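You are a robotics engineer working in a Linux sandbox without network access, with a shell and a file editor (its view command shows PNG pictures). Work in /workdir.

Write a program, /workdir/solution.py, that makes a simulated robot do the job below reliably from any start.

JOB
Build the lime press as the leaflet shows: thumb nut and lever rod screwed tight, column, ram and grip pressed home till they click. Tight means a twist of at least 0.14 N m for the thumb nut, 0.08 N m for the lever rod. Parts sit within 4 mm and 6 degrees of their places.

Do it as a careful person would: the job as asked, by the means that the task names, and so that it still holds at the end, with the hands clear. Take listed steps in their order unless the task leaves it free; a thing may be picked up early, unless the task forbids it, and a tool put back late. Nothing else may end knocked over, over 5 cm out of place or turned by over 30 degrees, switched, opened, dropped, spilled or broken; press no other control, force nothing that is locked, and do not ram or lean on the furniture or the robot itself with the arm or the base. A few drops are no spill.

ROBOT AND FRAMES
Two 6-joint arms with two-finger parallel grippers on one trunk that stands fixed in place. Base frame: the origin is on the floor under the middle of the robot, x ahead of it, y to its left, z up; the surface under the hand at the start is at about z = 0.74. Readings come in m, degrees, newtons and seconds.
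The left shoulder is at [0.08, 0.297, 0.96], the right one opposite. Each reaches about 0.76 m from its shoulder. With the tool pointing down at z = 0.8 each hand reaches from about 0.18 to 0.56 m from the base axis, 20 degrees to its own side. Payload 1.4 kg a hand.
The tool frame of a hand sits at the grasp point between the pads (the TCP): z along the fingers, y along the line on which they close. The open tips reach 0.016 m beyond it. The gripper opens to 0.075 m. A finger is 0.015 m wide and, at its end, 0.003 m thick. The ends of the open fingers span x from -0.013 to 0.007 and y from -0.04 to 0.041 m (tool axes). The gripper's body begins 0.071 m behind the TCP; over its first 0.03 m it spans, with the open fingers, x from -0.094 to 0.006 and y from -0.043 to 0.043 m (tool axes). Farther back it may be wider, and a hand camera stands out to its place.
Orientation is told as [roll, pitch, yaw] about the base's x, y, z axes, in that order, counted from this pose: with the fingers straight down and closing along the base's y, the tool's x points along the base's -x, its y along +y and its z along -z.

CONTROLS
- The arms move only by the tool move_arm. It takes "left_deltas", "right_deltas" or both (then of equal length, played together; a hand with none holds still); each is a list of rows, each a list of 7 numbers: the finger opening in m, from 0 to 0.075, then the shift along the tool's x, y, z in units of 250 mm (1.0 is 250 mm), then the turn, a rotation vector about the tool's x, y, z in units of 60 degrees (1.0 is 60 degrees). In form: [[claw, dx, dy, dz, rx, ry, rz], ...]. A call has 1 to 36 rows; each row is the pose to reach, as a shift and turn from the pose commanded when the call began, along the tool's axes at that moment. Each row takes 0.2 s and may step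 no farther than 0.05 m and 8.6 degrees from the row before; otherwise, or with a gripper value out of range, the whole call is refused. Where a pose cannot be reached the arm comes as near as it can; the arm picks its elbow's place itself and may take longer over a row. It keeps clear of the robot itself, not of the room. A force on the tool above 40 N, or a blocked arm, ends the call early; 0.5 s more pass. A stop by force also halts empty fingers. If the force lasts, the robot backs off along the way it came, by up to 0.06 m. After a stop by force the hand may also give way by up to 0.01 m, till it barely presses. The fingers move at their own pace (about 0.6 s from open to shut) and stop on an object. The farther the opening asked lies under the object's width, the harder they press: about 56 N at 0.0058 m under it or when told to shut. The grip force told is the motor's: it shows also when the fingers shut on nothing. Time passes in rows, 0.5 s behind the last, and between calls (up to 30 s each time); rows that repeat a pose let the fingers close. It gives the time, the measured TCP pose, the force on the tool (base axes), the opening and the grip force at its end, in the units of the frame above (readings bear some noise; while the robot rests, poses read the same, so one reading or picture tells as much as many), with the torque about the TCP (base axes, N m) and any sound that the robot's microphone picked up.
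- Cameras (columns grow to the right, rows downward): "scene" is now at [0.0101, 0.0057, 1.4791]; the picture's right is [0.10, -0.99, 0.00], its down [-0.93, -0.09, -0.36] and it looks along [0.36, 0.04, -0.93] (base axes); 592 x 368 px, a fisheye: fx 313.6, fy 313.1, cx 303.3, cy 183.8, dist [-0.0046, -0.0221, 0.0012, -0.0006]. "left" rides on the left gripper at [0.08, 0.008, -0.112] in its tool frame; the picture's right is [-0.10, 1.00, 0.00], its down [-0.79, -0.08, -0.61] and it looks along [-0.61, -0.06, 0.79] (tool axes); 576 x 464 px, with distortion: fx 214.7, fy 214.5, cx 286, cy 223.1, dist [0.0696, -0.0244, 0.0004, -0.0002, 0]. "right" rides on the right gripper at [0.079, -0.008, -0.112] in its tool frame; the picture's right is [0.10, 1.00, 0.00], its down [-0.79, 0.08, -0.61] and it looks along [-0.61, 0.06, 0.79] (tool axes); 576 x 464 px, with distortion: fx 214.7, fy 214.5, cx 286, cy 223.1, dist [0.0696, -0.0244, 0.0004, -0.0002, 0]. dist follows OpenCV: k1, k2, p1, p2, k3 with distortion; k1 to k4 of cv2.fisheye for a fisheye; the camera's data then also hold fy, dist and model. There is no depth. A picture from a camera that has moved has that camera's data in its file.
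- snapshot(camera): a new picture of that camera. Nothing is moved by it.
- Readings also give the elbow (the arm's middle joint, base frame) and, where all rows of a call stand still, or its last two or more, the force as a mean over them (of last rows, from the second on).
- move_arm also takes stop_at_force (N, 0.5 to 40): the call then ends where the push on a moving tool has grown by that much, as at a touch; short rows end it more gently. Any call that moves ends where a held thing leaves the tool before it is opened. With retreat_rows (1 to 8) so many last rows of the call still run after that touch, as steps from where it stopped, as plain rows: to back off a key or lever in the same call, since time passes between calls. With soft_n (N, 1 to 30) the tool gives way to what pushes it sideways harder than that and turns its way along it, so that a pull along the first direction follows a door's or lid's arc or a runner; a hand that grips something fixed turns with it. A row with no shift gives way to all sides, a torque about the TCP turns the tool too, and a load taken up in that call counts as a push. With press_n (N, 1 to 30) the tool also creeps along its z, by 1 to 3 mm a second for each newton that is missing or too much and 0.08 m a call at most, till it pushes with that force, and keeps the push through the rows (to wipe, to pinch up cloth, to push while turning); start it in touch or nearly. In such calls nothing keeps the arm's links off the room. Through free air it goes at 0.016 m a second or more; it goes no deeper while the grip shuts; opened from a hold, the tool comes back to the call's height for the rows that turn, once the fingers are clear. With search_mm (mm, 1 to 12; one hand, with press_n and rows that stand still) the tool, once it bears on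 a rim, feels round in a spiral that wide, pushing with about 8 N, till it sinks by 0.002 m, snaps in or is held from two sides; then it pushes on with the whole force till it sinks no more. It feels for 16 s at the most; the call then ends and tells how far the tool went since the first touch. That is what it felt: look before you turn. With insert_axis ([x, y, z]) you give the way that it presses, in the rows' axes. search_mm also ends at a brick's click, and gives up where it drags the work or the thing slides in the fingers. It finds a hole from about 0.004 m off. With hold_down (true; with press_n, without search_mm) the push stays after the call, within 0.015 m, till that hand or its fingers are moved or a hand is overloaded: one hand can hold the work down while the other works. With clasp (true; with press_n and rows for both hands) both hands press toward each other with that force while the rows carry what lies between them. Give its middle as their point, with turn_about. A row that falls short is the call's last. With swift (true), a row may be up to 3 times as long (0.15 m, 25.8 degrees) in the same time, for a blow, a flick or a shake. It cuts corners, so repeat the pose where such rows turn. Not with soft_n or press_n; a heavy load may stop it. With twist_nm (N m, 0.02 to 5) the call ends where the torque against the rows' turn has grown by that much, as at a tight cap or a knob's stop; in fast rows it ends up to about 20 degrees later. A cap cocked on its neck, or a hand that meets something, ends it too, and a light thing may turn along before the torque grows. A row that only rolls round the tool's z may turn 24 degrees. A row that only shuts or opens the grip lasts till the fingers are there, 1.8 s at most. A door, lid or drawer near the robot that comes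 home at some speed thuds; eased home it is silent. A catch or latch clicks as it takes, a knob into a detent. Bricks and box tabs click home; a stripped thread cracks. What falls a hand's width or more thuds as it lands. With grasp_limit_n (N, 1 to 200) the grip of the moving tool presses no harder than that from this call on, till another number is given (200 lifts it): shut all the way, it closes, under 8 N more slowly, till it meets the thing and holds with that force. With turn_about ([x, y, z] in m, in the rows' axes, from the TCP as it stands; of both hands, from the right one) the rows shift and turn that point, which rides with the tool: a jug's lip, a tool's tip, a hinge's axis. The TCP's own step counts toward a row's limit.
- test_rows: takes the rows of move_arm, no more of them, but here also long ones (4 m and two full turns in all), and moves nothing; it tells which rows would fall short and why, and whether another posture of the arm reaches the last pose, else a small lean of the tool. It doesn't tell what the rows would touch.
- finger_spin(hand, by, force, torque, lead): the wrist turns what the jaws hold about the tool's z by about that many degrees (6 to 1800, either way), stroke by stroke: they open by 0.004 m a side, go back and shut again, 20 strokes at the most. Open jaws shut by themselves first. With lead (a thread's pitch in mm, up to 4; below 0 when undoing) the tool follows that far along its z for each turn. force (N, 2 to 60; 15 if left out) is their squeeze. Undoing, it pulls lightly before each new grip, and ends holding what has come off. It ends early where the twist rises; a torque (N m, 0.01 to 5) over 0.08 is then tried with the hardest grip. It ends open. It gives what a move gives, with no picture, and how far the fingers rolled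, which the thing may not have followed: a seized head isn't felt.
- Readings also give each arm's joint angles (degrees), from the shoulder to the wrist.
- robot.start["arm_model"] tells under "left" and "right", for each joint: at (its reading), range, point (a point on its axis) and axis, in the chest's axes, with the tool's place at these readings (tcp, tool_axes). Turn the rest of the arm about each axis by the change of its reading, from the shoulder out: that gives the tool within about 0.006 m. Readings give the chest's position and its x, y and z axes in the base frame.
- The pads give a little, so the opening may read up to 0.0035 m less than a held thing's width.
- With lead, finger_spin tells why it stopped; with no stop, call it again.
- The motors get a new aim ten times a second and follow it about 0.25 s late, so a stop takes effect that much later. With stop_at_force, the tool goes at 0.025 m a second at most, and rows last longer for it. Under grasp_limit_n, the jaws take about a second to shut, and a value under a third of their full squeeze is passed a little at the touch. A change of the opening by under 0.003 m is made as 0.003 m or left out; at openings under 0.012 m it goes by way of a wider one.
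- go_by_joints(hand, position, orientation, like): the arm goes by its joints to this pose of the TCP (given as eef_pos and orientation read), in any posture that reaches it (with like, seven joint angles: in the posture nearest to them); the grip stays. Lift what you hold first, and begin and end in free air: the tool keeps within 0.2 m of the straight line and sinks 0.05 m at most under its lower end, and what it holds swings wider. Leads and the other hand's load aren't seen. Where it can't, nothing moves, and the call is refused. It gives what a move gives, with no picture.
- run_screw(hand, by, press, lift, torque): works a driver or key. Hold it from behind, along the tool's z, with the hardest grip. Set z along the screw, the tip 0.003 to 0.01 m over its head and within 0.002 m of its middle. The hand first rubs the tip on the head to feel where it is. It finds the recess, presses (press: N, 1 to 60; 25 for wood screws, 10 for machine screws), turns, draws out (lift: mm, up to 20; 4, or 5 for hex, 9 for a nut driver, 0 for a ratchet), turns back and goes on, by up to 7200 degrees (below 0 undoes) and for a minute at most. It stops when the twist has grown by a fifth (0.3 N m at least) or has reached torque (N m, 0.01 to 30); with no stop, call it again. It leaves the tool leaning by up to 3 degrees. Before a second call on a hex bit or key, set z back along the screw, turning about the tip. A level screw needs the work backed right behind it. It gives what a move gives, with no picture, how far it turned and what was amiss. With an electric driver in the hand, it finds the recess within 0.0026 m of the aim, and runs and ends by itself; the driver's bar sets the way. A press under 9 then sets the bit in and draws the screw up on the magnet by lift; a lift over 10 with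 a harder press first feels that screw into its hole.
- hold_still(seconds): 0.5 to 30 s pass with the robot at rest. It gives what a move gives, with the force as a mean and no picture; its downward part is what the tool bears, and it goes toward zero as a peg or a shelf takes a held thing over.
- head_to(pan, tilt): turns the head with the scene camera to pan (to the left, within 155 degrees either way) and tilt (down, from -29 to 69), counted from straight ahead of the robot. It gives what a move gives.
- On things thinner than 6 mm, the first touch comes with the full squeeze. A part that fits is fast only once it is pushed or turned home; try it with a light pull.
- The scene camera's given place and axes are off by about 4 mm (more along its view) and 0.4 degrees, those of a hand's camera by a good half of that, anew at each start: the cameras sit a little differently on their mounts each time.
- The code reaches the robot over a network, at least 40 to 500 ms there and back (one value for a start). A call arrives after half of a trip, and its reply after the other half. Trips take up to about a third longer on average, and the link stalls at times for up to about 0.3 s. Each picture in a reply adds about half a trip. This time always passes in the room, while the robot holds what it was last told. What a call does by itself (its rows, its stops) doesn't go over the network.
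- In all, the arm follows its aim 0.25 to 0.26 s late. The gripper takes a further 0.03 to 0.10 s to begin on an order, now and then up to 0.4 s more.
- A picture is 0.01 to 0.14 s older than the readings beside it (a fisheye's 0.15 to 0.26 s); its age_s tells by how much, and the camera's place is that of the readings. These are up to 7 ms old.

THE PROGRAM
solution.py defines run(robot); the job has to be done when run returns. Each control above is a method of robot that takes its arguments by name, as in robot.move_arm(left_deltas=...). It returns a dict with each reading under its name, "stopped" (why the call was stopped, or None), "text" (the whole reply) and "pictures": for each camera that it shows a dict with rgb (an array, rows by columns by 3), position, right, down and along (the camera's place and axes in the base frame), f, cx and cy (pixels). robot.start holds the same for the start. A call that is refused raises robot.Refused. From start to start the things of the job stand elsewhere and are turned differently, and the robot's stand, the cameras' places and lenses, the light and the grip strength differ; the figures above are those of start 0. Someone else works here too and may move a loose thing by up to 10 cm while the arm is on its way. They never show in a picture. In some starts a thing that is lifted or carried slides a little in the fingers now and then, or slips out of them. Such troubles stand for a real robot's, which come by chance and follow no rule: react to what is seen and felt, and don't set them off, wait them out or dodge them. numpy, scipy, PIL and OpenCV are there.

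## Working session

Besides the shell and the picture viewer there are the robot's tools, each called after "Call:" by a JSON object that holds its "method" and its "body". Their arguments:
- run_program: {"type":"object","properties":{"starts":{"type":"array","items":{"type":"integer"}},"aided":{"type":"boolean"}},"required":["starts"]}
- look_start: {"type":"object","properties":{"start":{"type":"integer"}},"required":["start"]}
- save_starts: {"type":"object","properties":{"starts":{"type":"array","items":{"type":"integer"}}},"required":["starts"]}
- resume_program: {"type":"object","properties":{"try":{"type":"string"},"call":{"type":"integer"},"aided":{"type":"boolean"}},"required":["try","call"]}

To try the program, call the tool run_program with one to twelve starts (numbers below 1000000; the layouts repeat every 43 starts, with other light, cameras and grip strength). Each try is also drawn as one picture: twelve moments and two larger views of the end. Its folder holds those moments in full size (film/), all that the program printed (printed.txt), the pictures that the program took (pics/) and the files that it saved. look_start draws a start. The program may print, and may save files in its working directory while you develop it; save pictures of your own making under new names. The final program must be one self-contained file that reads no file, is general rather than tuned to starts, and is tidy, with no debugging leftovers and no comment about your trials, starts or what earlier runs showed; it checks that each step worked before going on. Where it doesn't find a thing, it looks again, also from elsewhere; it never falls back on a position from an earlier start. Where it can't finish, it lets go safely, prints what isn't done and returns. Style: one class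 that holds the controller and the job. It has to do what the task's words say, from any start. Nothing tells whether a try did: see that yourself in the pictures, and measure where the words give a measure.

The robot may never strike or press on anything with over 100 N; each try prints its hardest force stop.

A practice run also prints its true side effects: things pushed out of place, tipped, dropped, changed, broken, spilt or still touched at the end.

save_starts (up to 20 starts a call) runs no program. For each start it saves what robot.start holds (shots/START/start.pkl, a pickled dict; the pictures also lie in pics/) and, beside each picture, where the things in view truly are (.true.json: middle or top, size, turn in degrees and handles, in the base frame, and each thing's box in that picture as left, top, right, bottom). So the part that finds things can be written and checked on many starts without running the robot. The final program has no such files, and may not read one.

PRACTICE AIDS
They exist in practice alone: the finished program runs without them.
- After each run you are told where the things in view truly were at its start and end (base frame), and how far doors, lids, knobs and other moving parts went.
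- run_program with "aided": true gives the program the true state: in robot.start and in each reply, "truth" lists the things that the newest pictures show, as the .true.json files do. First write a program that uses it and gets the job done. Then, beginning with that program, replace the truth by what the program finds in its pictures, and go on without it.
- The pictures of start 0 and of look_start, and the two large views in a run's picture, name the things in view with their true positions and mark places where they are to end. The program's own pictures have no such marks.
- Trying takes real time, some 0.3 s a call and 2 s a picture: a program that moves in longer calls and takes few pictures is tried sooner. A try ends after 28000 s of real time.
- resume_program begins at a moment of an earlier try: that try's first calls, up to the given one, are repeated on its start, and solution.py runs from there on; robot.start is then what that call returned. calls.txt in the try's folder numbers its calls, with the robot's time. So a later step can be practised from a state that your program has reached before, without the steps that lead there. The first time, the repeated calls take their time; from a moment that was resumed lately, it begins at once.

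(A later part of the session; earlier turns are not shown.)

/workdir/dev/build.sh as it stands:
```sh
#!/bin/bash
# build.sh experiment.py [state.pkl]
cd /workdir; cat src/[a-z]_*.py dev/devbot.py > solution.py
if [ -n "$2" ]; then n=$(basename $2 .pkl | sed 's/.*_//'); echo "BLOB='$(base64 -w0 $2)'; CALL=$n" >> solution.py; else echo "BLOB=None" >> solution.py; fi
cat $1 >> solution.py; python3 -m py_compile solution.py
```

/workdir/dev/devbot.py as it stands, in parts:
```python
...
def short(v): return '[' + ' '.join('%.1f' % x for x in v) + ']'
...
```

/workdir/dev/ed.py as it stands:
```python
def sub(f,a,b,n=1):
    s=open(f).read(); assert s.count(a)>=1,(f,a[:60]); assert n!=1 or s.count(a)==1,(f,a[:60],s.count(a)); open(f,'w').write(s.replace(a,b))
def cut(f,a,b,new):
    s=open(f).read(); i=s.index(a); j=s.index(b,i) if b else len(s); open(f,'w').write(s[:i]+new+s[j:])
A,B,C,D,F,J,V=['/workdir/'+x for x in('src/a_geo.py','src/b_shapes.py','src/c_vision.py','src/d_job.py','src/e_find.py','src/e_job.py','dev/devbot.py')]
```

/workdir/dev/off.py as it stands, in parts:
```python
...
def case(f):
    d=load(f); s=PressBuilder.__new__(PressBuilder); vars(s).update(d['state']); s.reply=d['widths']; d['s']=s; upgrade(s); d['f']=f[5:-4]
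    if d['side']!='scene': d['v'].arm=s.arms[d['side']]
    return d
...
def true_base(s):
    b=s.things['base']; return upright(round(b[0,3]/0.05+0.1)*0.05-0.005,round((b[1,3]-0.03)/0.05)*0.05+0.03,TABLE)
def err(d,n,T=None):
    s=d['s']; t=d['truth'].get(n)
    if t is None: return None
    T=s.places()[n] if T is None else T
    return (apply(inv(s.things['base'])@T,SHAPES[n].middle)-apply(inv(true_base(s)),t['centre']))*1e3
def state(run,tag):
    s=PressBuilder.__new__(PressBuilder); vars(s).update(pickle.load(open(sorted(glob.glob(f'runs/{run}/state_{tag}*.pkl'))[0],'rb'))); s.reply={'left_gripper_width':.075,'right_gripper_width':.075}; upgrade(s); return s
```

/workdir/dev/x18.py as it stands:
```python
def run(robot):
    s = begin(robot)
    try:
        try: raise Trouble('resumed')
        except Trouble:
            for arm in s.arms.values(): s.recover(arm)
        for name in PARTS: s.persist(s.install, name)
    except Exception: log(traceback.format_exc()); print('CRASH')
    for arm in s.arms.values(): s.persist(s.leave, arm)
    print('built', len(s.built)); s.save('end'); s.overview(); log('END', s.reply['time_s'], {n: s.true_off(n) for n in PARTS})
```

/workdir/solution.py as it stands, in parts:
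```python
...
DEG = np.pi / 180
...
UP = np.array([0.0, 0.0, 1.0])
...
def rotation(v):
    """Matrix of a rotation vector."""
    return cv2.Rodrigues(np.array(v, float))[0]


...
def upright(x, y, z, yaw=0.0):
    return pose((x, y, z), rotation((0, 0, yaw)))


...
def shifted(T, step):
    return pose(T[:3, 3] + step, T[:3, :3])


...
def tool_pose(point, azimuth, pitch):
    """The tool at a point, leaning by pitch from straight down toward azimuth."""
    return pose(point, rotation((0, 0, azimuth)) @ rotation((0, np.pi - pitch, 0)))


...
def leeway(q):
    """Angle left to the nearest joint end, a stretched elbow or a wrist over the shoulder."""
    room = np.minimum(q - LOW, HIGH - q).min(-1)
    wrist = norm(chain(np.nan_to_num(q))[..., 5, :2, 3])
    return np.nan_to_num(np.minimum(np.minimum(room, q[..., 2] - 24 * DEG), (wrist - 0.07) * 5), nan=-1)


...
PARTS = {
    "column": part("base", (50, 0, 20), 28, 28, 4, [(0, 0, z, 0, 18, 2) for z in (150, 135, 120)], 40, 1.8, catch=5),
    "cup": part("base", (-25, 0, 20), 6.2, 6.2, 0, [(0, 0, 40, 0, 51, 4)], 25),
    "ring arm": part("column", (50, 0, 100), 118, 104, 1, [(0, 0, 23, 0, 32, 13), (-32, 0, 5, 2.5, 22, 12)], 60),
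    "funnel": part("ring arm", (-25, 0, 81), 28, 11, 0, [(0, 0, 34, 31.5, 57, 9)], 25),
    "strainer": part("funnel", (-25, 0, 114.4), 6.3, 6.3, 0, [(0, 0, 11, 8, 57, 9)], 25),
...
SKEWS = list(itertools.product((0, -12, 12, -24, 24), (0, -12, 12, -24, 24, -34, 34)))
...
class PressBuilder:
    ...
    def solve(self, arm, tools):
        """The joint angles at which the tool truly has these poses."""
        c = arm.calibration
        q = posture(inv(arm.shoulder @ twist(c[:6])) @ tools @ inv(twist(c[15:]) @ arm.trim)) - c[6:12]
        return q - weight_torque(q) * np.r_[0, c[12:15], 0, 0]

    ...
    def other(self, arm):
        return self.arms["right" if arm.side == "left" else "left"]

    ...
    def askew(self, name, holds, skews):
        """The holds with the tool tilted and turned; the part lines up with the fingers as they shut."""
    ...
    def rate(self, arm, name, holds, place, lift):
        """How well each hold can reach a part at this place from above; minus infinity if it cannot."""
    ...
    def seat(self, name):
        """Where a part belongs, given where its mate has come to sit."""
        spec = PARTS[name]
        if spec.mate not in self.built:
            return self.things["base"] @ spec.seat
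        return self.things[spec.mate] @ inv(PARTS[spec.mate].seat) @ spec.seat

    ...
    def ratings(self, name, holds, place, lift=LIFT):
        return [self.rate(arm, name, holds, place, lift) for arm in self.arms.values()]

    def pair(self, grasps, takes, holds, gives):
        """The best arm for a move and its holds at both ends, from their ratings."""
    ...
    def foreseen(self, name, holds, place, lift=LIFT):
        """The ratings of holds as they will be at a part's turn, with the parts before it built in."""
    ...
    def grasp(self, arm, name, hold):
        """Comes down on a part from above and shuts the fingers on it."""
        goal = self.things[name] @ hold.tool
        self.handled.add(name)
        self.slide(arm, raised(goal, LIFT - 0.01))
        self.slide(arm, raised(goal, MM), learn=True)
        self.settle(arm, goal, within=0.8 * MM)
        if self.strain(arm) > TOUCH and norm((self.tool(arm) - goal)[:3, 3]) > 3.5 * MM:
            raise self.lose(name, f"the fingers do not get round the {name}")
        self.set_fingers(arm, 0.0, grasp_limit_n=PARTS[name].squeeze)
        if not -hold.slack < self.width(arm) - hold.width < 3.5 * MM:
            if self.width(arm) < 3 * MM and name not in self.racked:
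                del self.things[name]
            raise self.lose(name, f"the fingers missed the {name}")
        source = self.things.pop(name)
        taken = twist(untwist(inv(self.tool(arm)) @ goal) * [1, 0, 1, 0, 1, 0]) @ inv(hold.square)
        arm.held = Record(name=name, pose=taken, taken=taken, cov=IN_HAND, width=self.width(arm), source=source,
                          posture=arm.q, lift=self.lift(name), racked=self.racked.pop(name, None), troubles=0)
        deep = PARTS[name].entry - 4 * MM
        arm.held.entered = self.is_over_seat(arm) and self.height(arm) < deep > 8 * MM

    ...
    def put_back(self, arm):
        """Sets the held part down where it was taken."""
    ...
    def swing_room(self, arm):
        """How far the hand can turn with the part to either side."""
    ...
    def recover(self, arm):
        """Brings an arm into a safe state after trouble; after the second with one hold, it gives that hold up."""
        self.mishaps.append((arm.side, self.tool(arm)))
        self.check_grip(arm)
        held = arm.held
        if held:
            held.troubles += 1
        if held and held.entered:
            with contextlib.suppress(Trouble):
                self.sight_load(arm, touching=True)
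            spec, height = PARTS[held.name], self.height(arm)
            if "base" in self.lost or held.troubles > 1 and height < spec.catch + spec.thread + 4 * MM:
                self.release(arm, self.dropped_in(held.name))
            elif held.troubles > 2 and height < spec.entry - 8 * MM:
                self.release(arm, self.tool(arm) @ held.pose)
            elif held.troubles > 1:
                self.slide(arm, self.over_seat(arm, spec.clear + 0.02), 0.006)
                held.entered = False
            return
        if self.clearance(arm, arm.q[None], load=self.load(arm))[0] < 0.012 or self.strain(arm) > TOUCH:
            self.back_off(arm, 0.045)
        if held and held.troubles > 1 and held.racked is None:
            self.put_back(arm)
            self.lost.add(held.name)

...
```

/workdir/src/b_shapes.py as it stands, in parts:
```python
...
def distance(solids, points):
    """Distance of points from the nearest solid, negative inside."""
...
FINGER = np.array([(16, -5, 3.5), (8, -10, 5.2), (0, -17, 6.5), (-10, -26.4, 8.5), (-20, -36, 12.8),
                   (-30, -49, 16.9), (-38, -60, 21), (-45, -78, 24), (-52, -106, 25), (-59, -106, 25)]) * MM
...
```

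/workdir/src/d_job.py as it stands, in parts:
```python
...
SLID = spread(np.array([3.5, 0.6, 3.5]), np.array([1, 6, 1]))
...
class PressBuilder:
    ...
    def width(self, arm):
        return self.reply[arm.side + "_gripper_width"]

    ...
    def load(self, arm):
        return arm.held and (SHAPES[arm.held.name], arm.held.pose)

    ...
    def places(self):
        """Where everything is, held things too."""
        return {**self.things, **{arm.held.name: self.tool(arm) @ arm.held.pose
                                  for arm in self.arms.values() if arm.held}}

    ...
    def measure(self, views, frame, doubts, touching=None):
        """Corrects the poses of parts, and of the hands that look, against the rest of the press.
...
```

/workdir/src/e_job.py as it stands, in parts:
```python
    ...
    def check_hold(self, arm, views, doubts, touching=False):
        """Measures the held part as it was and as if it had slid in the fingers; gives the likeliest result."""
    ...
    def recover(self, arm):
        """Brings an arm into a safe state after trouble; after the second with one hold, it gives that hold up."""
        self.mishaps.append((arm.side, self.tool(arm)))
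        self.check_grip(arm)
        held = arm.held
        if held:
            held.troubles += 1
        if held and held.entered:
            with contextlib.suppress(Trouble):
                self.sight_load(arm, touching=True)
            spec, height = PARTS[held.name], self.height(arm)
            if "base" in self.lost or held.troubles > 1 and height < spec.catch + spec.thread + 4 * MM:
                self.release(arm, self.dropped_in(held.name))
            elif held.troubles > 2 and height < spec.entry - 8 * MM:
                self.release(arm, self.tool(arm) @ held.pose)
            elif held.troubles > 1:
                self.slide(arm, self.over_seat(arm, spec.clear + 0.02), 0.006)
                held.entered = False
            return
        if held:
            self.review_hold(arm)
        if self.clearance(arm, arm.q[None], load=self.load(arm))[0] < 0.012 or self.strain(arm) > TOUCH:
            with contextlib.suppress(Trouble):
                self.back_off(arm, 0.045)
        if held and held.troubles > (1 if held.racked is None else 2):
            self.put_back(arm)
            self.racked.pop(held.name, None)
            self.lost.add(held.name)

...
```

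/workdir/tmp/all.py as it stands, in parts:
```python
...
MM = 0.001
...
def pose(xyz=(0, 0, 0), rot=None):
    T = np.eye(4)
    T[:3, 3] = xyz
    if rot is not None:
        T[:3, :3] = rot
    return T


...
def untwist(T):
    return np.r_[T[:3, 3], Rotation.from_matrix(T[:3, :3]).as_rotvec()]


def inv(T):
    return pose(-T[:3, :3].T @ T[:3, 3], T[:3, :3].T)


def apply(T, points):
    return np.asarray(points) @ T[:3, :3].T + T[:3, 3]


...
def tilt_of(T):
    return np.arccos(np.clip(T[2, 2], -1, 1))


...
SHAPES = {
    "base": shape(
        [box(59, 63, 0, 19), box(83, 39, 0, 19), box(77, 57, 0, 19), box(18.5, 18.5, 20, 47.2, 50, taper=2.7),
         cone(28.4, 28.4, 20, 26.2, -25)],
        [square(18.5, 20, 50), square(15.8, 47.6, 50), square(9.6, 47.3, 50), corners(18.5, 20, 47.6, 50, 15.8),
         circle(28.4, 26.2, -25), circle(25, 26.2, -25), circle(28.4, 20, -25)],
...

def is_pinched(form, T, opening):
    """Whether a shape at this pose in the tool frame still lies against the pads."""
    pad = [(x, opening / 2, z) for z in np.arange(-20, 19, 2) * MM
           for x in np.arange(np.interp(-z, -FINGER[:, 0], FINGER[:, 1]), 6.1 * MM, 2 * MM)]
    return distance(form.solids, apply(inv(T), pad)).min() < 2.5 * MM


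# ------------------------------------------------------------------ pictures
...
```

```bash
cd /workdir; export OMP_NUM_THREADS=1 OPENBLAS_NUM_THREADS=1; cat dev/v7.py; cat dev/v5.py; cat > dev/r42.py <<'E'
from off import *
import sys
d=case('runs/047_start248/v0970.pkl'); s=d['s']; arm=s.arms['right']
m=s.measure
def spy(*a,**k):
    r=m(*a,**k); f=r.fits['rod'][0]; P=inv(r.places['right'])@r.places['rod']
    print(short(arm.held.pose[:3,3]*1e3), '%.2f %.2f %d'%(f.share,f.across,f.count), short(err(d,'rod',r.places['rod'])), is_pinched(SHAPES['rod'],P,s.width(arm))); return r
s.measure=spy
print(arm.held.width,s.width(arm))
s.check_hold(arm,[d['v']],{})
E
python3 dev/r42.py; python3 dev/v7.py 047_start248:970:rod:150
```

```text
from v5 import *
def show(run,n,name,half=0.05,size=380,gain=1.5,draw=True):
    d=load(f"runs/{run}/v{n:04d}.pkl"); v=d['v']
    T=d['things'].get(name)
    for h,(tool,w,held) in d['arms'].items():
        if held and held['name']==name: T=tool@held['pose']
    E=visible_edges(v,[(SHAPES[name],T)],[(SHAPES[k],P) for k,P in d['things'].items() if k!=name])
    return label(zoom(v,apply(T,SHAPES[name].middle),half,size,gain,[E] if draw else []),f'{run} {n} {name}')
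if __name__=='__main__':
    a=sys.argv[1:]; draw=a[0]!='-'; a=a[0 if draw else 1:]
    cv2.imwrite('tmp/a.png',tile([show(x.split(':')[0],int(x.split(':')[1]),x.split(':')[2].replace('_',' '),*map(float,x.split(':')[3:]),draw=draw) for x in a],4))
from core import *
def load(f):
    d=pickle.load(open(f,'rb')); v=Record(**d['view']); r,g,b=cv2.split(cv2.GaussianBlur(v.rgb.astype(np.float32),(0,0),0.5)); v.tones=np.dstack([(r+g+b)/3,1.5*(g-r),r-b]); d['v']=v; return d
if __name__=='__main__':
    ims=[]
    for f,h in (('runs/013_start0/v0187.pkl','left'),('runs/011_start0/'+sorted(x for x in __import__('os').listdir('runs/011_start0') if x[0]=='v')[-1],'right')):
        d=load(f); T,w,held=d['arms'][h]; P=apply(T,(-0.03,0,-0.05))
        E=[]
        for z in (-64,-71): E.append(np.vstack([line((-96,-44,z),(6,-44,z)),line((-96,44,z),(6,44,z)),line((-96,-44,z),(-96,44,z)),line((6,-44,z),(6,44,z))])[:,:3]*MM)
        ims.append(zoom(d['v'],P,0.13,560,1.8,[apply(T,e) for e in E]))
    cv2.imwrite('tmp/a.png',tile(ims,2))
0.0151 0.0092
[24.2 0.0 42.0] 0.24 0.07 44 [1.3 -2.1 54.5] True
[24.2 0.0 42.0] 0.22 0.07 43 [1.3 -2.1 54.5] True
[24.2 0.0 42.0] 0.59 0.66 28 [4.4 -2.5 66.5] True
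[28.7 0.0 48.6] 0.32 0.13 59 [0.1 -0.3 43.1] True
[33.2 0.0 55.2] 0.34 0.21 59 [4.3 -3.0 42.4] True
[37.7 0.0 61.8] 0.42 0.13 77 [5.2 -4.2 31.8] True
[42.2 0.0 68.4] 0.31 0.23 105 [2.5 -3.0 22.8] True
[46.7 0.0 75.1] 0.36 0.39 114 [8.6 -6.3 14.8] True
[51.2 0.0 81.7] 0.44 0.47 101 [0.0 -1.4 1.4] True
[55.7 0.0 88.3] 0.47 0.53 103 [4.0 -3.5 -1.6] True
```

View /workdir/tmp/a.png

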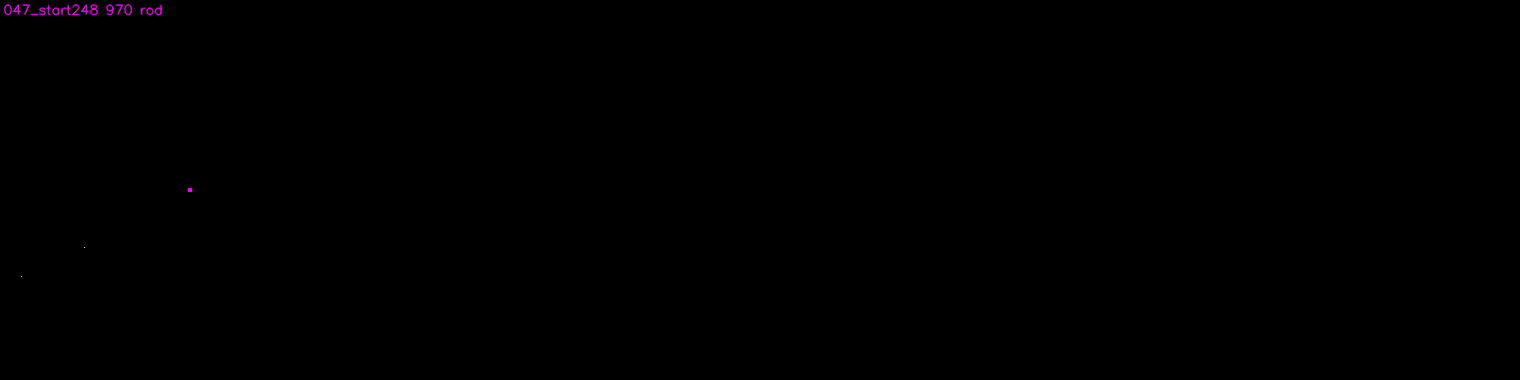

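```bash
cd /workdir; export OMP_NUM_THREADS=1 OPENBLAS_NUM_THREADS=1; grep -n "^def distance" -A22 src/b_shapes.py; cat > dev/r43.py <<'E'
from off import *
S=collections.defaultdict(list)
def slack(form,T,opening,zs):
    r=0
    for side in (-1,1):
        pad=[(x,side*opening/2,z) for z in zs*MM for x in np.arange(np.interp(-z,-FINGER[:,0],FINGER[:,1]),6.1*MM,2*MM)]
        r+=distance(form.solids,apply(inv(T),pad)).min()
    return r*1e3
for f in sorted(glob.glob('runs/0[34]*/trace.pkl')):
    last=None
    for t in pickle.load(open(f,'rb')):
        if t['held'] and t['grip']>15 and t['who']=='probe' and t['held'][0]!=last:
            last=t['held'][0]; S[last].append([slack(SHAPES[last],t['held'][1],t['w'],zs) for zs in (np.arange(-20,19,2),np.arange(-10,15,2))])
for n,v in S.items(): print(n,len(v),np.percentile(v,[0,2,50,98,100],axis=0).T.round(1).tolist())
E
python3 dev/r43.py
```

```text
75:def distance(solids, points):
76-    """Distance of points from the nearest solid, negative inside."""
77-    is_round, x, y, hx, hy, z0, z1, taper = solids.T
78-    dx, dy, z = np.abs(points[..., :1] - x), np.abs(points[..., 1:2] - y), points[..., 2:]
79-    less = taper * (np.clip(z, z0, z1) - z0)
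80-    a = np.where(is_round, np.hypot(dx, dy), dx) - hx + less
81-    b = np.where(is_round, -1, dy - hy + less)
82-    c = np.maximum(z0 - z, z - z1)
83-    outside = np.sqrt(np.maximum(a, 0) ** 2 + np.maximum(b, 0) ** 2 + np.maximum(c, 0) ** 2)
84-    return (outside + np.minimum(np.maximum(np.maximum(a, b), c), 0)).min(-1)
85-
86-
87-def least_gap(centres, radii, bodies):
88-    """The distance, up to 5 cm, of each row of balls from the nearest of the (shape, pose) bodies."""
89-    gaps = np.full(centres.shape[:2], 0.05)
90-    radii = np.broadcast_to(radii, gaps.shape)
91-    for form, T in bodies:
92-        local = apply(inv(T), centres)
93-        near = norm(np.maximum(np.abs(local - form.middle) - form.size / 2, 0)) - radii < 0.05
94-        if near.any():
95-            gaps[near] = np.minimum(gaps[near], distance(form.solids, local[near]) - radii[near])
96-    return gaps.min(1)
97-
column 64 [[-0.9, -0.9, -0.5, -0.3, -0.2], [-0.8, -0.7, -0.4, -0.2, -0.2]]
cup 64 [[-1.5, -0.8, 0.2, 1.0, 1.1], [-1.2, -0.8, 0.2, 1.0, 1.1]]
ring arm 64 [[-1.3, -1.2, -0.9, -0.5, -0.4], [-1.2, -1.2, -0.9, -0.5, -0.4]]
funnel 63 [[-1.2, -1.1, -0.0, 1.2, 1.2], [-1.1, -1.1, -0.0, 1.2, 1.2]]
strainer 63 [[-1.7, -1.6, -0.6, 0.2, 0.2], [-1.7, -1.6, -0.6, 0.2, 0.2]]
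dome 61 [[-3.9, -3.2, -0.9, -0.4, -0.2], [-1.0, -1.0, -0.6, -0.3, -0.2]]
sleeve 60 [[-1.3, -1.3, -0.9, -0.6, -0.5], [-1.3, -1.2, -0.9, -0.6, -0.5]]
gear head 60 [[-1.3, -1.2, -0.0, 0.3, 0.3], [-1.2, -1.2, 0.0, 0.3, 0.3]]
nut 58 [[-1.9, -1.8, -1.3, -0.0, 0.0], [-1.9, -1.8, -1.3, -0.0, 0.0]]
ram 58 [[-1.0, -0.9, -0.7, -0.5, -0.4], [-1.0, -0.9, -0.7, -0.5, -0.4]]
rod 59 [[-7.4, -1.6, -1.1, -0.8, -0.4], [-7.4, -1.5, -1.1, -0.8, -0.4]]
grip 58 [[-5.6, -5.4, -4.2, -2.9, -1.3], [-5.5, -5.3, -4.2, -2.9, -1.3]]
```

```bash
cd /workdir; export OMP_NUM_THREADS=1 OPENBLAS_NUM_THREADS=1; cat > dev/e57.py <<'E'
from ed import *
cut(B,'def is_pinched',None,'''def is_pinched(form, T, opening):
    """Whether a shape at this pose in the tool frame about fills the gap between the pads."""
    pad = np.array([(x, opening / 2, z) for z in np.arange(-20, 19, 2) * MM
                    for x in np.arange(np.interp(-z, -FINGER[:, 0], FINGER[:, 1]), 6.1 * MM, 2 * MM)])
    spare = sum(distance(form.solids, apply(inv(T), pad * (1, side, 1))).min() for side in (1, -1))
    return -6 * MM < spare < 5 * MM
''')
E
cd dev; python3 e57.py; cd ..; python3 dev/r42.py; dev/final.sh; dev/build.sh dev/x18.py runs/046_start248/state_trouble_968.pkl
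```

```text
0.0151 0.0092
[24.2 0.0 42.0] 0.24 0.07 44 [1.3 -2.1 54.5] False
[24.2 0.0 42.0] 0.22 0.07 43 [1.3 -2.1 54.5] False
[42.2 0.0 68.4] 0.31 0.23 105 [2.5 -3.0 22.8] True
[46.7 0.0 75.1] 0.36 0.39 114 [8.6 -6.3 14.8] True
[51.2 0.0 81.7] 0.44 0.47 101 [0.0 -1.4 1.4] True
[55.7 0.0 88.3] 0.47 0.53 103 [4.0 -3.5 -1.6] True
lines 2268 longest 119
once ['run', '__init__']
never loaded ['run', '__init__', '_']
fields never read set()
```

Call:
{"method": "resume_program", "body": {"try": "046_start248", "call": 968, "aided": true}}

```text
start 248: the program ran to its end; ended at 3106 s after 262 calls; force stops 0; side effects: lp lever on the floor; picture: runs/048_start248/film.png
truly, at the start (base frame, m): juice cup middle [0.252, 0.201, 0.767], turned 125.0 degrees; ring arm middle [0.479, 0.274, 0.757], turned -112.0 degrees; funnel middle [0.5, -0.203, 0.784], turned -92.0 degrees; strainer cone middle [0.401, 0.445, 0.752], turned 140.0 degrees; pressing dome middle [0.386, -0.23, 0.76], turned -121.0 degrees; spacer sleeve middle [0.182, 0.174, 0.759], turned -178.0 degrees; gear head middle [0.268, 0.402, 0.756], turned -59.0 degrees; square column middle [0.502, -0.137, 0.853], turned -92.0 degrees; thumb nut middle [0.335, -0.089, 0.749], turned 60.0 degrees; ram middle [0.498, -0.257, 0.797], turned -92.0 degrees; lever rod middle [0.497, -0.297, 0.803], turned -92.0 degrees; lever grip middle [0.224, 0.105, 0.752], turned -39.0 degrees; parts holder middle [0.5, -0.209, 0.767], turned -92.0 degrees; press base middle [0.395, 0.08, 0.764], turned -90.0 degrees; crank middle [0.449, 0.668, 0.762], turned -82.0 degrees
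truly, at the end (base frame, m): juice cup middle [0.37, 0.08, 0.787], turned -52.0 degrees; ring arm middle [0.399, 0.08, 0.856], turned -90.0 degrees; strainer cone middle [0.371, 0.079, 0.867], turned 77.0 degrees; pressing dome middle [0.372, 0.08, 0.878], turned 80.0 degrees; gear head middle [0.409, 0.069, 0.927], turned -90.0 degrees; thumb nut middle [0.445, 0.08, 0.954], turned -64.0 degrees; ram middle [0.37, 0.08, 0.929], turned 2.0 degrees; lever grip middle [0.282, -0.195, 0.752], turned -9.0 degrees; crank middle [0.449, 0.668, 0.762], turned -82.0 degrees; bearing block middle [0.45, 0.775, 0.752], turned -84.0 degrees
Trouble: the right arm cannot reach that far
Trouble: the right arm cannot reach that far
Trouble: the fingers missed the rod
Trouble: the fingers missed the rod
Trouble: the fingers missed the rod
Trouble: the fingers missed the rod
Trouble: the fingers missed the rod
CRASH
Trouble: no clear way for the right arm
built 10
```

```bash
cd /workdir; cut -c1-210 runs/048_start248/log.txt | awk 'NR<36 || /!!!|---|tight|seated/'
```

```text
!!! trouble 968 resumed
== state trouble 968 t 2207.8
   HOLD 970 1 rod slid [29.3 -0.1 48.0 0.7 -4.5 -0.6] error [3.7 -3.6 -1.2] 1 ba0/0 ro48/104 worth 0.48
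!!! trouble 971 the right arm cannot reach that far
== state trouble 971 t 2211.4
!!! trouble 973 the right arm cannot reach that far
== state trouble 973 t 2212.5
   press 0 987 [98.4 -355.2 -146.2 -0.1 -1.5 -46.8] F [1.8, -0.7, 1.0] w 0.0092
   >> 988 ['heard: thud, thud']
   >> 989 ['heard: thud']
   put down 989 rod
   search rod 989 [-364.5 24.9 794.9]
== state search 989 t 2234.8
   found [-365.6 24.9 797.7]old tilt 2 true tilt 90 rod~0.12 rod~0.21 rod~0.17 rod~0.08 rod~0.12 rod~0.11 rod~0.08 rod~0.00 rod~0.18 rod~0.28
--- rod  right (0, 45, 0) score 4.2 stop None cpu 0.4 t 2727.8
   part 1108 rod error [-365.6 24.9 797.7]old -> [-364.6 27.1 798.2]old P62/336 ho54/294 ro26/113
!!! trouble 1113 the fingers missed the rod
== state trouble 1113 t 2744.9
   search holder 1115 [0.4 0.0 0.2]
== state search 1115 t 2748.1
   found [-0.7 -0.9 0.2]old tilt 0 true tilt 0 holder~0.43 holder~0.43 holder~0.32 holder~0.43
--- rod  right (0, 45, 0) score 4.2 stop None cpu 0.4 t 2803.2
   part 1132 rod error [-366.0 26.2 798.2]old -> [-363.5 27.0 797.9]old P52/445 ho57/326 ro13/110
!!! trouble 1141 the fingers missed the rod
== state trouble 1141 t 2821.5
   search holder 1143 [1.4 0.0 0.2]
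== state search 1143 t 2824.7
   found [-0.9 -0.9 -0.0]old tilt 0 true tilt 0 holder~0.44 holder~0.44 holder~0.28 holder~0.44
--- rod  right (0, 45, 0) score 4.1 stop None cpu 0.4 t 2873.3
   part 1157 rod error [-366.5 26.1 797.7]old -> [-366.0 25.6 797.4]old P0/0 ho50/222 ro8/114
!!! trouble 1162 the fingers missed the rod
== state trouble 1162 t 2887.8
   search holder 1164 [-0.2 -1.5 -0.4]
== state search 1164 t 2891.3
   found [-1.0 -0.7 -0.4]old tilt 0 true tilt 0 holder~0.42 holder~0.43 holder~0.28 holder~0.42
--- rod  right (0, 45, 0) score 4.0 stop None cpu 0.4 t 2939.8
!!! trouble 1181 the fingers missed the rod
--- rod  right (0, 65, 0) score 3.7 stop None cpu 0.4 t 3008.1
!!! trouble 1202 the fingers missed the rod
--- rod  right (0, 65, 0) score 3.7 stop None cpu 0.4 t 3074.8
!!! trouble 1227 no clear way for the right arm
```

```bash
cd /workdir; export OMP_NUM_THREADS=1 OPENBLAS_NUM_THREADS=1; cat > dev/e58.py <<'E'
from ed import *
sub(J,'''        if held and held.troubles > (1 if held.racked is None else 2):
            self.put_back(arm)
            self.racked.pop(held.name, None)
''','''        if held and held.troubles > 1 and held.racked is None:
            self.put_back(arm)
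''')
sub(J,'''            if self.width(arm) < 3 * MM and name not in self.racked:
                del self.things[name]
''','''            if self.width(arm) < 3 * MM and (name not in self.racked or name in self.doubtful):
                self.racked.pop(name, None)
                del self.things[name]
''')
E
cd dev; python3 e58.py; cd ..; dev/final.sh; cat > dev/r44.py <<'E'
from off import *
import sys
name,tag=sys.argv[1],sys.argv[2]
src=open('/workdir/solution.py').read()
seen=set()
for f in sorted(glob.glob(f'runs/0[34]*/state_{tag}_*.pkl')):
    run=f.split('/')[1]; s=state(run,tag); key=tuple(np.round(true_base(s)[:2,3],2))
    if key in seen or name not in s.racked: continue
    seen.add(key); out=[]; s.mishaps=[]
    for lift in map(float,sys.argv[3:]):
        holds=s.holds(name); gives=s.foreseen(name,holds,s.seat(name),PARTS[name].clear+0.025)
        if lift: gives=np.maximum(np.array(gives)-0.6,s.ratings(name,holds,s.seat(name),lift))
        grasps=s.askew(name,holds,SKEWS[:1]); p=s.pair(grasps,s.foreseen(name,grasps,s.things[name],s.lift(name)),holds,gives)
        res=''
        for depth in (0.03,0.056):
            for rot in (-7,0,7):
                tool=shifted(p.give.tool,depth*UP)@pose(rot=rotation((0,rot*DEG,0)))
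                H=[Record(tool=upright(0,0,0,a*DEG)@tool,opening=0.03,cost=0) for a in range(0,360,90 if name=='column' else 15)]
                lw=leeway(s.solve(p.arm,np.array([s.seat(name)@pose((PARTS[name].clear+0.025)*UP)@h.tool for h in H]))).max()
                res+='+' if np.isfinite(s.rate(p.arm,name,H,s.seat(name),PARTS[name].clear+0.025).max()) else 'o' if lw>-DEG else '-'
        sw=''
        if name=='rod':
            p.arm.held=Record(name=name,pose=inv(p.give.tool),width=0.0151); T=s.things.pop(name); o=s.other(p.arm); q=o.q; o.q=s.solve(o,tool_pose((0.2,0.56*(1 if o.side=='left' else -1),1.04),(55 if o.side=='left' else -55)*DEG,35*DEG))
            sw='%d'%(np.diff(s.swing_room(p.arm))[0]/DEG); p.arm.held=None; s.things[name]=T; o.q=q
        out.append('%s %3d %s %3s'%(p.arm.side[0],p.give.kind[1],res,sw))
    print(np.array(key),' | '.join(out))
E
python3 dev/r44.py rod ram 0 0.105 0.13 0.16; python3 dev/r44.py column survey 0 0.105 0.13
```

```text
lines 2268 longest 119
once ['run', '__init__']
never loaded ['_', 'run', '__init__']
fields never read set()
[0.4  0.08] r  35 +++++-  90 | r  35 +++++- 135 | r  45 ++++++ 130 | r  45 ++++++ 140
[ 0.5  -0.07] r  35 +++++- 110 | r  45 ++++++  99 | r  45 ++++++ 115 | r  55 ++++++ 105
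[0.4  0.13] l  45 ++++++ 135 | l  45 ++++++ 135 | l  45 ++++++ 135 | l  45 ++++++ 135
[ 0.44 -0.07] r  25 +++++- 119 | r  35 ++++++ 119 | r  45 ++++++ 105 | r  45 ++++++ 119
[0.5  0.08] r  45 ++-++-  99 | r  55 ++++++ 110 | r  55 ++++++ 110 | l  65 ++++++  45
[0.5  0.13] r  55 ++o++-  84 | r  65 ++++++  65 | r  65 ++++++  65 | r  65 ++++++  65
[0.4  0.03] r  25 ++-++- 135 | r  35 ++++++ 125 | r  45 ++++++ 125 | r  45 ++++++ 125
[ 0.44 -0.02] r  25 ++o++- 125 | r  35 ++++++ 125 | r  45 ++++++ 119 | r  45 ++++++ 119
[ 0.5  -0.02] r  35 ++o++-  99 | r  45 ++++++ 110 | r  45 ++++++ 119 | r  55 ++++++ 110
[ 0.4  -0.02] r  25 +++++o 115 | r  35 ++++++ 115 | r  35 ++++++ 140 | r  45 ++++++ 125
[ 0.4  -0.07] r  25 ++++++ 119 | r  35 ++++++ 119 | r  35 ++++++ 140 | r  45 ++++++ 119
[0.44 0.03] r  35 +++++-  94 | r  45 ++++++  99 | r  45 ++++++ 115 | r  55 ++++++ 119
[0.5  0.03] r  35 ++-+-- 105 | r  45 ++++++ 119 | r  55 ++++++ 110 | r  55 ++++++ 110
[ 0.55 -0.07] r  35 ++-++- 105 | r  45 ++++++ 115 | r  45 ++++++ 130 | r  55 ++++++ 115
[0.44 0.08] r  35 ++-+-- 100 | r  45 ++++++ 110 | r  55 ++++++ 115 | r  55 ++++++ 115
[0.4  0.08] r  35 ++-+--     | r  45 +++++o     | r  55 ++++++    
[ 0.5  -0.07] r  35 ++-+--     | r  45 ++++++     | r  45 ++++++    
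[0.4  0.13] l  35 ++++++     | l  35 ++++++     | l  35 ++++++    
[ 0.44 -0.07] r  25 ++-++-     | r  35 ++++++     | r  35 ++++++    
[0.5  0.08] r  55 ++-+o-     | l  65 ++++++     | l  65 ++++++    
[0.5  0.13] l  65 ++++++     | l  65 ++++++     | l  65 ++++++    
[0.4  0.03] r  35 +++++-     | r  35 ++++++     | r  45 ++++++    
[ 0.44 -0.02] r  35 +++++-     | r  35 +++++o     | r  45 ++++++    
[ 0.5  -0.02] r  45 +++++-     | r  45 +++++o     | r  45 ++++++    
[ 0.4  -0.02] r  25 +++++-     | r  35 ++++++     | r  35 ++++++    
[ 0.4  -0.07] r  25 +++++o     | r  35 ++++++     | r  35 ++++++    
[0.44 0.03] r  35 ++-+--     | r  45 ++++++     | r  45 ++++++    
[0.5  0.03] r  45 ++-+--     | r  55 ++++++     | r  55 ++++++    
[ 0.55 -0.07] r  45 +++++-     | r  45 +++++-     | r  55 ++++++    
[0.44 0.08] r  55 +++++-     | r  55 +++++-     | l  65 ++++++    
```

```bash
cd /workdir; dev/build.sh dev/x18.py runs/046_start248/state_trouble_883.pkl
```

```text
(no output)
```

Call:
{"method": "resume_program", "body": {"try": "046_start248", "call": 883, "aided": true}}

```text
start 248: the program ran to its end; ended at 2923 s after 515 calls; force stops 0; side effects: none; picture: runs/049_start248/film.png
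truly, at the start (base frame, m): juice cup middle [0.252, 0.201, 0.767], turned 125.0 degrees; ring arm middle [0.479, 0.274, 0.757], turned -112.0 degrees; funnel middle [0.5, -0.203, 0.784], turned -92.0 degrees; strainer cone middle [0.401, 0.445, 0.752], turned 140.0 degrees; pressing dome middle [0.386, -0.23, 0.76], turned -121.0 degrees; spacer sleeve middle [0.182, 0.174, 0.759], turned -178.0 degrees; gear head middle [0.268, 0.402, 0.756], turned -59.0 degrees; square column middle [0.502, -0.137, 0.853], turned -92.0 degrees; thumb nut middle [0.335, -0.089, 0.749], turned 60.0 degrees; ram middle [0.498, -0.257, 0.797], turned -92.0 degrees; lever rod middle [0.497, -0.297, 0.803], turned -92.0 degrees; lever grip middle [0.224, 0.105, 0.752], turned -39.0 degrees; parts holder middle [0.5, -0.209, 0.767], turned -92.0 degrees; press base middle [0.395, 0.08, 0.764], turned -90.0 degrees; crank middle [0.449, 0.668, 0.762], turned -82.0 degrees
truly, at the end (base frame, m): juice cup middle [0.37, 0.08, 0.787], turned -52.0 degrees; ring arm middle [0.399, 0.08, 0.856], turned -90.0 degrees; funnel middle [0.371, 0.08, 0.841], turned -150.0 degrees; strainer cone middle [0.371, 0.08, 0.867], turned 77.0 degrees; pressing dome middle [0.371, 0.08, 0.878], turned 80.0 degrees; spacer sleeve middle [0.445, 0.08, 0.893], turned 90.0 degrees; gear head middle [0.409, 0.069, 0.927], turned -90.0 degrees; square column middle [0.445, 0.08, 0.859], turned -90.0 degrees; thumb nut middle [0.445, 0.08, 0.953], turned -175.0 degrees; ram middle [0.37, 0.08, 0.929], turned 2.0 degrees; lever rod middle [0.404, 0.053, 0.973], turned 80.0 degrees; lever grip middle [0.403, 0.052, 1.007], turned -66.0 degrees; crank middle [0.449, 0.668, 0.762], turned -82.0 degrees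; bearing block middle [0.45, 0.775, 0.752], turned -84.0 degrees; steel comb middle [0.549, 0.653, 0.781], turned -90.0 degrees
Trouble: the left arm fell short: stopped in row 1 (left hand): the held thing left the tool; the commanded pose is now the measured one
The nut is tight at 0.41 N m.
Trouble: the fingers lost the rod
Trouble: the fingers missed the rod
The rod is tight at 0.24 N m.
built 12
```

```bash
cd /workdir; cut -c1-180 runs/049_start248/log.txt | awk 'NR<24 || /!!!|---|tight|seated|HOLD/'
```

```text
!!! trouble 883 resumed
== state trouble 883 t 2076.4
   load 886 touch est [4.0 2.4 -0.4 0.5 -1.0 48.0] true [0.0 0.0 1.0] yaw 26 tilt 0 ba34/288 ba47/335 nu40/104 nu55/37 worth 0.48
== state nutin 886 t 2077.5
   lowered 886 [4.0 2.4 -0.4 0.5 -1.0 48.0] F [5.1, 0.5, 0.4] w 0.04
   >> 894 ['stopped in row 1 (left hand): the held thing left the tool; the commanded pose is now the measured one']
!!! trouble 895 the left arm fell short: stopped in row 1 (left hand): the held thing left the tool; the commanded pose is now the measured one
== state trouble 895 t 2087.6
   load 898 touch est [0.4 -0.5 0.8 0.9 -0.3 49.5] true [0.0 0.0 1.0] yaw 26 tilt 0 ba45/298 ba52/344 nu45/66 nu54/34 worth 0.50
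--- nut  left (0, 25, 0) score 4.0 stop None cpu 0.3 t 2095.8
   part 903 nut error [-0.2 -1.1 -1.4] -> [-0.6 -0.1 -0.0] P48/278 nu51/104
== state nutin 908 t 2115.2
   lowered 908 [-0.9 -0.3 1.0 0.0 1.1 -0.7] F [3.0, -1.7, 0.0] w 0.027
   swing -8 h 0.16 [-0.8 -0.8 0.7 0.2 -0.1 -8.0] M 0.08 [3.3, -2.3, 2.6] w 0.027 [0.0 0.0 1.0] yaw 18 tilt 0
   swing -15 h 0.13 [-0.7 -0.8 -0.2 0.3 0.1 -15.6] M 0.12 [-5.0, 1.8, 1.9] w 0.027 [0.0 0.0 1.0] yaw 11 tilt 0
   swing -23 h 0.11 [-0.8 -0.8 -0.0 0.3 0.0 -23.0] M 0.09 [-3.5, 1.5, -0.1] w 0.027 [0.0 0.0 1.0] yaw 3 tilt 0
   swing -30 h 0.08 [-1.1 -0.6 -0.1 0.1 -0.2 -30.5] M 0.08 [-4.4, 1.8, 0.1] w 0.027 [0.0 0.0 1.0] yaw -4 tilt 0
   swing -38 h 0.05 [-1.1 -0.5 -0.2 0.4 0.0 -37.9] M 0.08 [-4.9, 1.6, -0.1] w 0.027 [0.0 0.0 1.0] yaw -12 tilt 0
   swing -45 h 0.03 [-1.3 -0.7 0.0 0.5 0.1 -45.2] M 0.11 [-6.0, 0.9, -0.8] w 0.027 [0.0 0.0 -0.0] yaw -19 tilt 0
   swing -53 h 0.00 [-1.4 0.1 -0.1 0.4 0.1 -52.8] M 0.12 [-5.4, 1.8, 0.3] w 0.027 [0.0 0.0 -0.0] yaw -27 tilt 0
   swing -60 h -0.02 [-1.4 -0.1 0.0 0.6 0.3 -60.5] M 0.10 [-5.1, 2.1, -0.4] w 0.027 [0.0 0.0 -0.0] yaw -34 tilt 0
   swing -68 h -0.05 [-1.3 0.1 -0.1 0.7 0.6 -68.2] M 0.10 [-6.6, 1.7, 1.0] w 0.027 [0.0 0.0 -0.0] yaw -42 tilt 0
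   swing 52 h -0.08 [-0.9 -1.0 2.4 0.3 -0.5 51.6] M 0.06 [2.8, -4.2, 3.5] w 0.027 [0.0 0.0 -0.0] yaw -50 tilt 0
   swing tight
   tight 941 -0.27 0.49
   seated nut True [-0.7 0.2 0.3 2.0 1.4 -2.5] true [0.0 0.0 -0.0] yaw -85 tilt 0 P49/271 nu50/102 P49/272 nu52/103
--- ram  right (0, 35, 0) score 4.9 stop None cpu 0.3 t 2161.5
   seated ram True [0.1 -1.5 -0.3 -0.3 -1.9 0.1] true [-1.0 -1.0 0.0] yaw 92 tilt 1 P55/406 ra60/78 P41/414 ra44/85 P55/406 ra60/77 P41/414 ra44/85
--- rod  right (0, 45, 0) score 4.1 stop None cpu 0.4 t 2225.2
   HOLD 989 1 rod slid [33.8 0.8 41.5 -0.3 -4.9 0.1] error [4.4 -3.6 0.1] 1 ba0/0 ro50/113 worth 0.49
   HOLD 991 1 rod same [0.4 -0.0 0.2 -0.1 -0.2 0.1] error [4.7 -3.7 -0.6] 1 ba0/0 ro48/118 worth 0.48
   HOLD 996 2 rod same [2.8 -0.5 -2.4 0.0 -3.6 0.1] error [3.2 1.2 -0.7] 2 ba57/146 ba36/489 ro51/112 ro31/125 ge58/250 ge43/299 worth 0.35
!!! trouble 1094 the fingers lost the rod
--- rod  left (0, 35, 0) score 4.8 stop None cpu 0.4 t 2418.3
!!! trouble 1104 the fingers missed the rod
--- rod  right (1, 78, 0) score 3.8 stop None cpu 0.8 t 2483.8
   swing tight
   tight 1355 -0.30 0.29
   seated rod True [-1.1 0.7 0.0 2.0 -1.0 2.5] true [-1.0 -1.0 -0.3] yaw 169 tilt 2 P42/442 ro45/110 P39/319 ro49/105 P42/441 ro44/109 P39/315 ro51/99
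--- grip  right (0, 65, 0) score 4.2 stop None cpu 0.5 t 2825.8
   HOLD 1369 1 grip slid [-0.4 -0.8 1.3 0.7 -3.7 -0.6] error [0.0 -0.2 -1.3] 87 ba73/91 gr58/44 worth 0.62
   seated grip True [-1.5 -1.5 0.3 1.2 -1.7 -0.0] true [-2.0 -2.0 -0.3] yaw 24 tilt 2 P45/379 gr72/84 P44/406 gr69/77 P46/371 gr72/84 P44/407 gr68/75
```

```bash
cd /workdir; awk '/HOLD 989/,/trouble 1104/' runs/049_start248/log.txt | cut -c1-200
```

```text
   HOLD 989 1 rod slid [33.8 0.8 41.5 -0.3 -4.9 0.1] error [4.4 -3.6 0.1] 1 ba0/0 ro50/113 worth 0.49
   HOLD 991 1 rod same [0.4 -0.0 0.2 -0.1 -0.2 0.1] error [4.7 -3.7 -0.6] 1 ba0/0 ro48/118 worth 0.48
   HOLD 996 2 rod same [2.8 -0.5 -2.4 0.0 -3.6 0.1] error [3.2 1.2 -0.7] 2 ba57/146 ba36/489 ro51/112 ro31/125 ge58/250 ge43/299 worth 0.35
   load 996  est [1.0 2.3 41.2 1.2 -5.6 -0.5] true [-7.0 0.0 41.7] yaw 42 tilt 2 ba57/146 ba36/489 ro51/112 ro31/125 ge58/250 ge43/299 worth 0.35
   load 999  est [-4.0 0.9 25.1 0.1 -0.8 0.3] true [-7.0 0.0 25.7] yaw 42 tilt 6 ba58/248 ba38/481 ro48/114 ro43/118 ge53/230 ge43/301 worth 0.39
   probe 1010 [-1.2 -1.2 16.1 0.1 -1.4 0.0] F [-2.7, -3.7, -3.3] w 0.0092
   press 3.5 1011 [-1.4 -1.3 15.6 0.0 -1.2 0.1] F [-1.6, -2.5, 1.7] w 0.0092
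   stir 1012 [0.0 1.4 15.7 0.2 -1.9 0.1] F [-0.6, -0.6, 0.7] w 0.0092
   press 3.5 1013 [-0.1 1.2 15.4 0.1 -1.8 0.2] F [-3.5, -2.5, 0.1] w 0.0092
   load 1015 touch est [-0.8 0.9 16.4 0.2 -1.9 -0.1] true [-5.0 0.0 16.7] yaw 42 tilt 7 ba58/234 ba36/481 ro49/115 ro36/121 ge57/226 ge42/296 worth 0.38
   load 1018  est [-1.6 0.4 22.4 0.4 -1.2 -0.1] true [-4.0 0.0 22.7] yaw 42 tilt 7 ba59/222 ba36/485 ro49/116 ro40/115 ge55/226 ge42/297 worth 0.41
   probe 1029 [-0.1 0.6 16.0 0.0 -1.8 -0.1] F [-1.7, -2.3, -0.5] w 0.0092
   press 3.5 1030 [-0.3 0.3 15.6 -0.0 -1.7 -0.1] F [0.4, 1.7, 3.5] w 0.0092
   stir 1031 [-0.4 0.9 15.6 0.5 -1.6 -0.2] F [-1.6, -1.3, -0.4] w 0.0092
   press 3.5 1032 [-0.4 0.9 15.3 0.4 -1.5 -0.2] F [1.9, 0.7, 5.0] w 0.0092
   load 1034 touch est [-0.4 0.7 16.7 0.8 -1.9 -0.5] true [-3.0 0.0 16.7] yaw 42 tilt 8 ba59/225 ba37/487 ro47/116 ro38/125 ge57/222 ge42/294 worth 0.39
   load 1037  est [-1.1 -0.8 20.9 0.2 -1.4 -0.5] true [-4.0 -1.0 20.7] yaw 42 tilt 8 ba62/228 ba36/487 ro49/115 ro38/116 ge54/223 ge41/298 worth 0.38
   probe 1048 [-1.2 -0.6 16.7 0.1 -1.6 -0.3] F [-3.2, -4.1, -1.2] w 0.0092
   press 3.5 1049 [-1.6 -1.0 16.1 -0.1 -1.5 -0.3] F [-3.2, -4.5, -0.4] w 0.0092
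   stir 1050 [-3.1 0.7 16.2 0.6 -1.2 -0.3] F [-3.1, -2.9, -1.3] w 0.0092
   press 3.5 1051 [-3.4 0.7 15.8 0.6 -1.1 -0.3] F [-1.2, -2.4, 0.7] w 0.0092
   load 1053 touch est [-3.8 0.9 16.7 0.6 -0.5 -0.3] true [-6.0 0.0 16.7] yaw 42 tilt 9 ba59/242 ba36/488 ro53/114 ro39/118 ge55/225 ge42/294 worth 0.43
   load 1056  est [-1.5 -1.9 22.1 0.1 -1.3 -0.5] true [-4.0 -2.0 21.7] yaw 42 tilt 8 ba58/209 ba38/488 ro51/114 ro36/114 ge53/221 ge42/297 worth 0.39
   probe 1067 [2.3 2.0 17.4 0.6 -1.9 -0.5] F [0.6, -0.2, 0.3] w 0.0092
   press 3.5 1068 [2.1 1.7 16.4 0.4 -1.7 -0.5] F [0.8, 2.0, 4.7] w 0.0092
   stir 1069 [0.8 1.2 16.5 0.4 -1.6 -0.6] F [-2.1, -4.9, -2.9] w 0.0092
   press 3.5 1070 [0.9 1.3 15.8 0.4 -1.6 -0.6] F [-0.6, -1.6, 2.3] w 0.0092
   load 1072 touch est [-0.5 1.2 18.5 0.6 -1.8 -0.7] true [-2.0 1.0 16.7] yaw 42 tilt 8 ba57/188 ba37/489 ro48/114 ro31/118 ge56/222 ge42/294 worth 0.39
   load 1075  est [-0.5 -0.3 21.7 0.4 -1.8 -0.7] true [-3.0 -1.0 20.7] yaw 42 tilt 8 ba60/188 ba38/487 ro51/114 ro40/115 ge52/221 ge43/298 worth 0.43
   probe 1086 [0.5 0.2 17.4 0.1 -1.7 -0.5] F [-1.6, -0.6, 0.2] w 0.0092
   press 3.5 1087 [0.1 -0.4 16.9 -0.1 -1.5 -0.6] F [-0.8, -0.9, 2.7] w 0.0092
   stir 1088 [-7.0 -5.8 7.2 -1.4 0.4 -0.3] F [-3.4, -5.5, -3.7] w 0.0092
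== state rodin 1088 t 2401.4
   lowered 1089 [-4.9 -4.4 0.8 -0.5 -0.8 -0.3] F [2.7, 3.7, 3.4] w 0.0092
   swing -25 h 2.41 [-4.9 -6.9 0.3 -0.7 -0.9 -25.2] M 0.05 [-3.1, -7.1, -2.8] w 0.0092 [-9.0 -6.0 -0.3] yaw 17 tilt 12
   >> 1091 ['heard: thud, thud']
!!! trouble 1094 the fingers lost the rod
== state trouble 1094 t 2413.5
--- rod  left (0, 35, 0) score 4.8 stop None cpu 0.4 t 2418.3
   part 1100 rod error [1.0 175.2 226.5] -> [1.1 181.2 222.9] P43/329 ro41/101
!!! trouble 1104 the fingers missed the rod
```

```bash
cd /workdir; export OMP_NUM_THREADS=1 OPENBLAS_NUM_THREADS=1; cat > dev/r45.py <<'E'
from off import *
for a,b in ((995,996),(998,999),(1017,1018)):
    d0=case(f'runs/049_start248/v{a:04d}.pkl'); d=case(f'runs/049_start248/v{b:04d}.pkl'); s=d['s']; arm=s.arms['right']; d0['v'].arm=arm
    tool=s.tool(arm); before=arm.held.pose; print(a,d['truth']['rod']['tilt'],'pose in tool',short(before[:3,3]*1e3),'tool y',tool[:3,1].round(2),'view',d['v'].pose[:3,2].round(2))
    for rot in (-12,-6,0,6,12):
        piv=pose((0,0,0.01)); arm.held.pose=piv@pose(rot=rotation((0,rot*DEG,0)))@inv(piv)@before
        r=s.measure([d0['v'],d['v']],tool,{'rod':SLID}); P=inv(r.places['right'])@r.places['rod']
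        print('  ',rot,short(untwist(P@inv(before))*U),' '.join('%.2f %.2f %d |'%(f.share,f.across,f.count) for f in r.fits['rod']),short(err(d,'rod',r.places['rod'])),'tilt %.1f'%(tilt_of(r.places['rod'])/DEG))
E
python3 dev/r45.py; python3 dev/v7.py 049_start248:998:rod:0.07 049_start248:999:rod:0.07 049_start248:1017:rod:0.07 049_start248:1018:rod:0.07
```

```text
995 2 pose in tool [62.7 1.1 82.0] tool y [-0.25  0.97 -0.01] view [ 0.2  -0.96  0.21]
   -12 [3.5 -0.4 2.6 -0.2 -7.8 0.2] 0.52 0.45 114 | 0.28 0.11 120 | [9.8 3.3 -4.4] tilt 9.9
   -6 [3.3 -0.3 3.0 -0.2 -7.5 0.2] 0.51 0.42 112 | 0.29 0.12 120 | [9.9 3.3 -4.5] tilt 9.6
   0 [3.7 -0.6 -3.2 -0.0 -4.7 0.1] 0.52 0.45 112 | 0.29 0.16 126 | [3.1 1.2 -0.6] tilt 6.8
   6 [2.3 -0.6 -4.1 -0.0 -4.0 0.2] 0.51 0.40 115 | 0.33 0.23 127 | [2.8 1.1 1.1] tilt 6.1
   12 [2.5 -0.6 -5.6 0.1 -5.3 0.1] 0.44 0.27 111 | 0.35 0.32 127 | [2.9 1.0 2.3] tilt 7.4
998 6 pose in tool [60.2 0.6 83.3] tool y [-0.27  0.96 -0.01] view [ 0.2  -0.96  0.21]
   -12 [0.2 -0.3 -2.5 -0.1 -0.1 0.1] 0.49 0.46 114 | 0.41 0.24 117 | [2.0 0.6 0.5] tilt 1.5
   -6 [0.6 -0.3 -1.7 -0.1 0.1 0.1] 0.50 0.46 114 | 0.42 0.26 118 | [2.0 0.7 -0.2] tilt 1.3
   0 [0.9 -0.2 -1.2 -0.0 0.2 0.0] 0.50 0.47 114 | 0.42 0.24 119 | [2.0 0.6 -0.6] tilt 1.2
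   6 [0.8 -0.3 -0.9 -0.1 0.3 0.1] 0.50 0.40 112 | 0.43 0.24 118 | [2.0 0.6 -0.8] tilt 1.0
   12 [-0.8 -0.2 -1.5 0.0 0.9 -0.0] 0.45 0.32 115 | 0.44 0.25 118 | [2.3 0.7 0.4] tilt 0.5
1017 7 pose in tool [62.2 0.4 81.6] tool y [-0.26  0.97 -0.01] view [ 0.2  -0.96  0.21]
   -12 [1.0 -0.3 -2.3 -0.4 -1.2 0.1] 0.52 0.45 115 | 0.35 0.39 117 | [0.9 0.1 0.3] tilt 2.8
   -6 [0.9 -0.3 -1.4 -0.4 -0.6 0.2] 0.51 0.48 115 | 0.38 0.42 115 | [1.0 0.1 -0.1] tilt 2.2
   0 [0.6 -0.2 -0.8 -0.2 -0.2 0.2] 0.52 0.44 115 | 0.40 0.43 115 | [1.1 0.2 -0.4] tilt 1.7
   6 [-0.1 -0.2 -0.6 -0.3 0.4 0.2] 0.50 0.35 113 | 0.42 0.42 115 | [1.2 0.2 -0.1] tilt 1.2
   12 [-1.9 0.1 0.3 0.1 1.9 -0.1] 0.46 0.36 115 | 0.39 0.37 114 | [1.9 0.3 0.2] tilt 0.4
```

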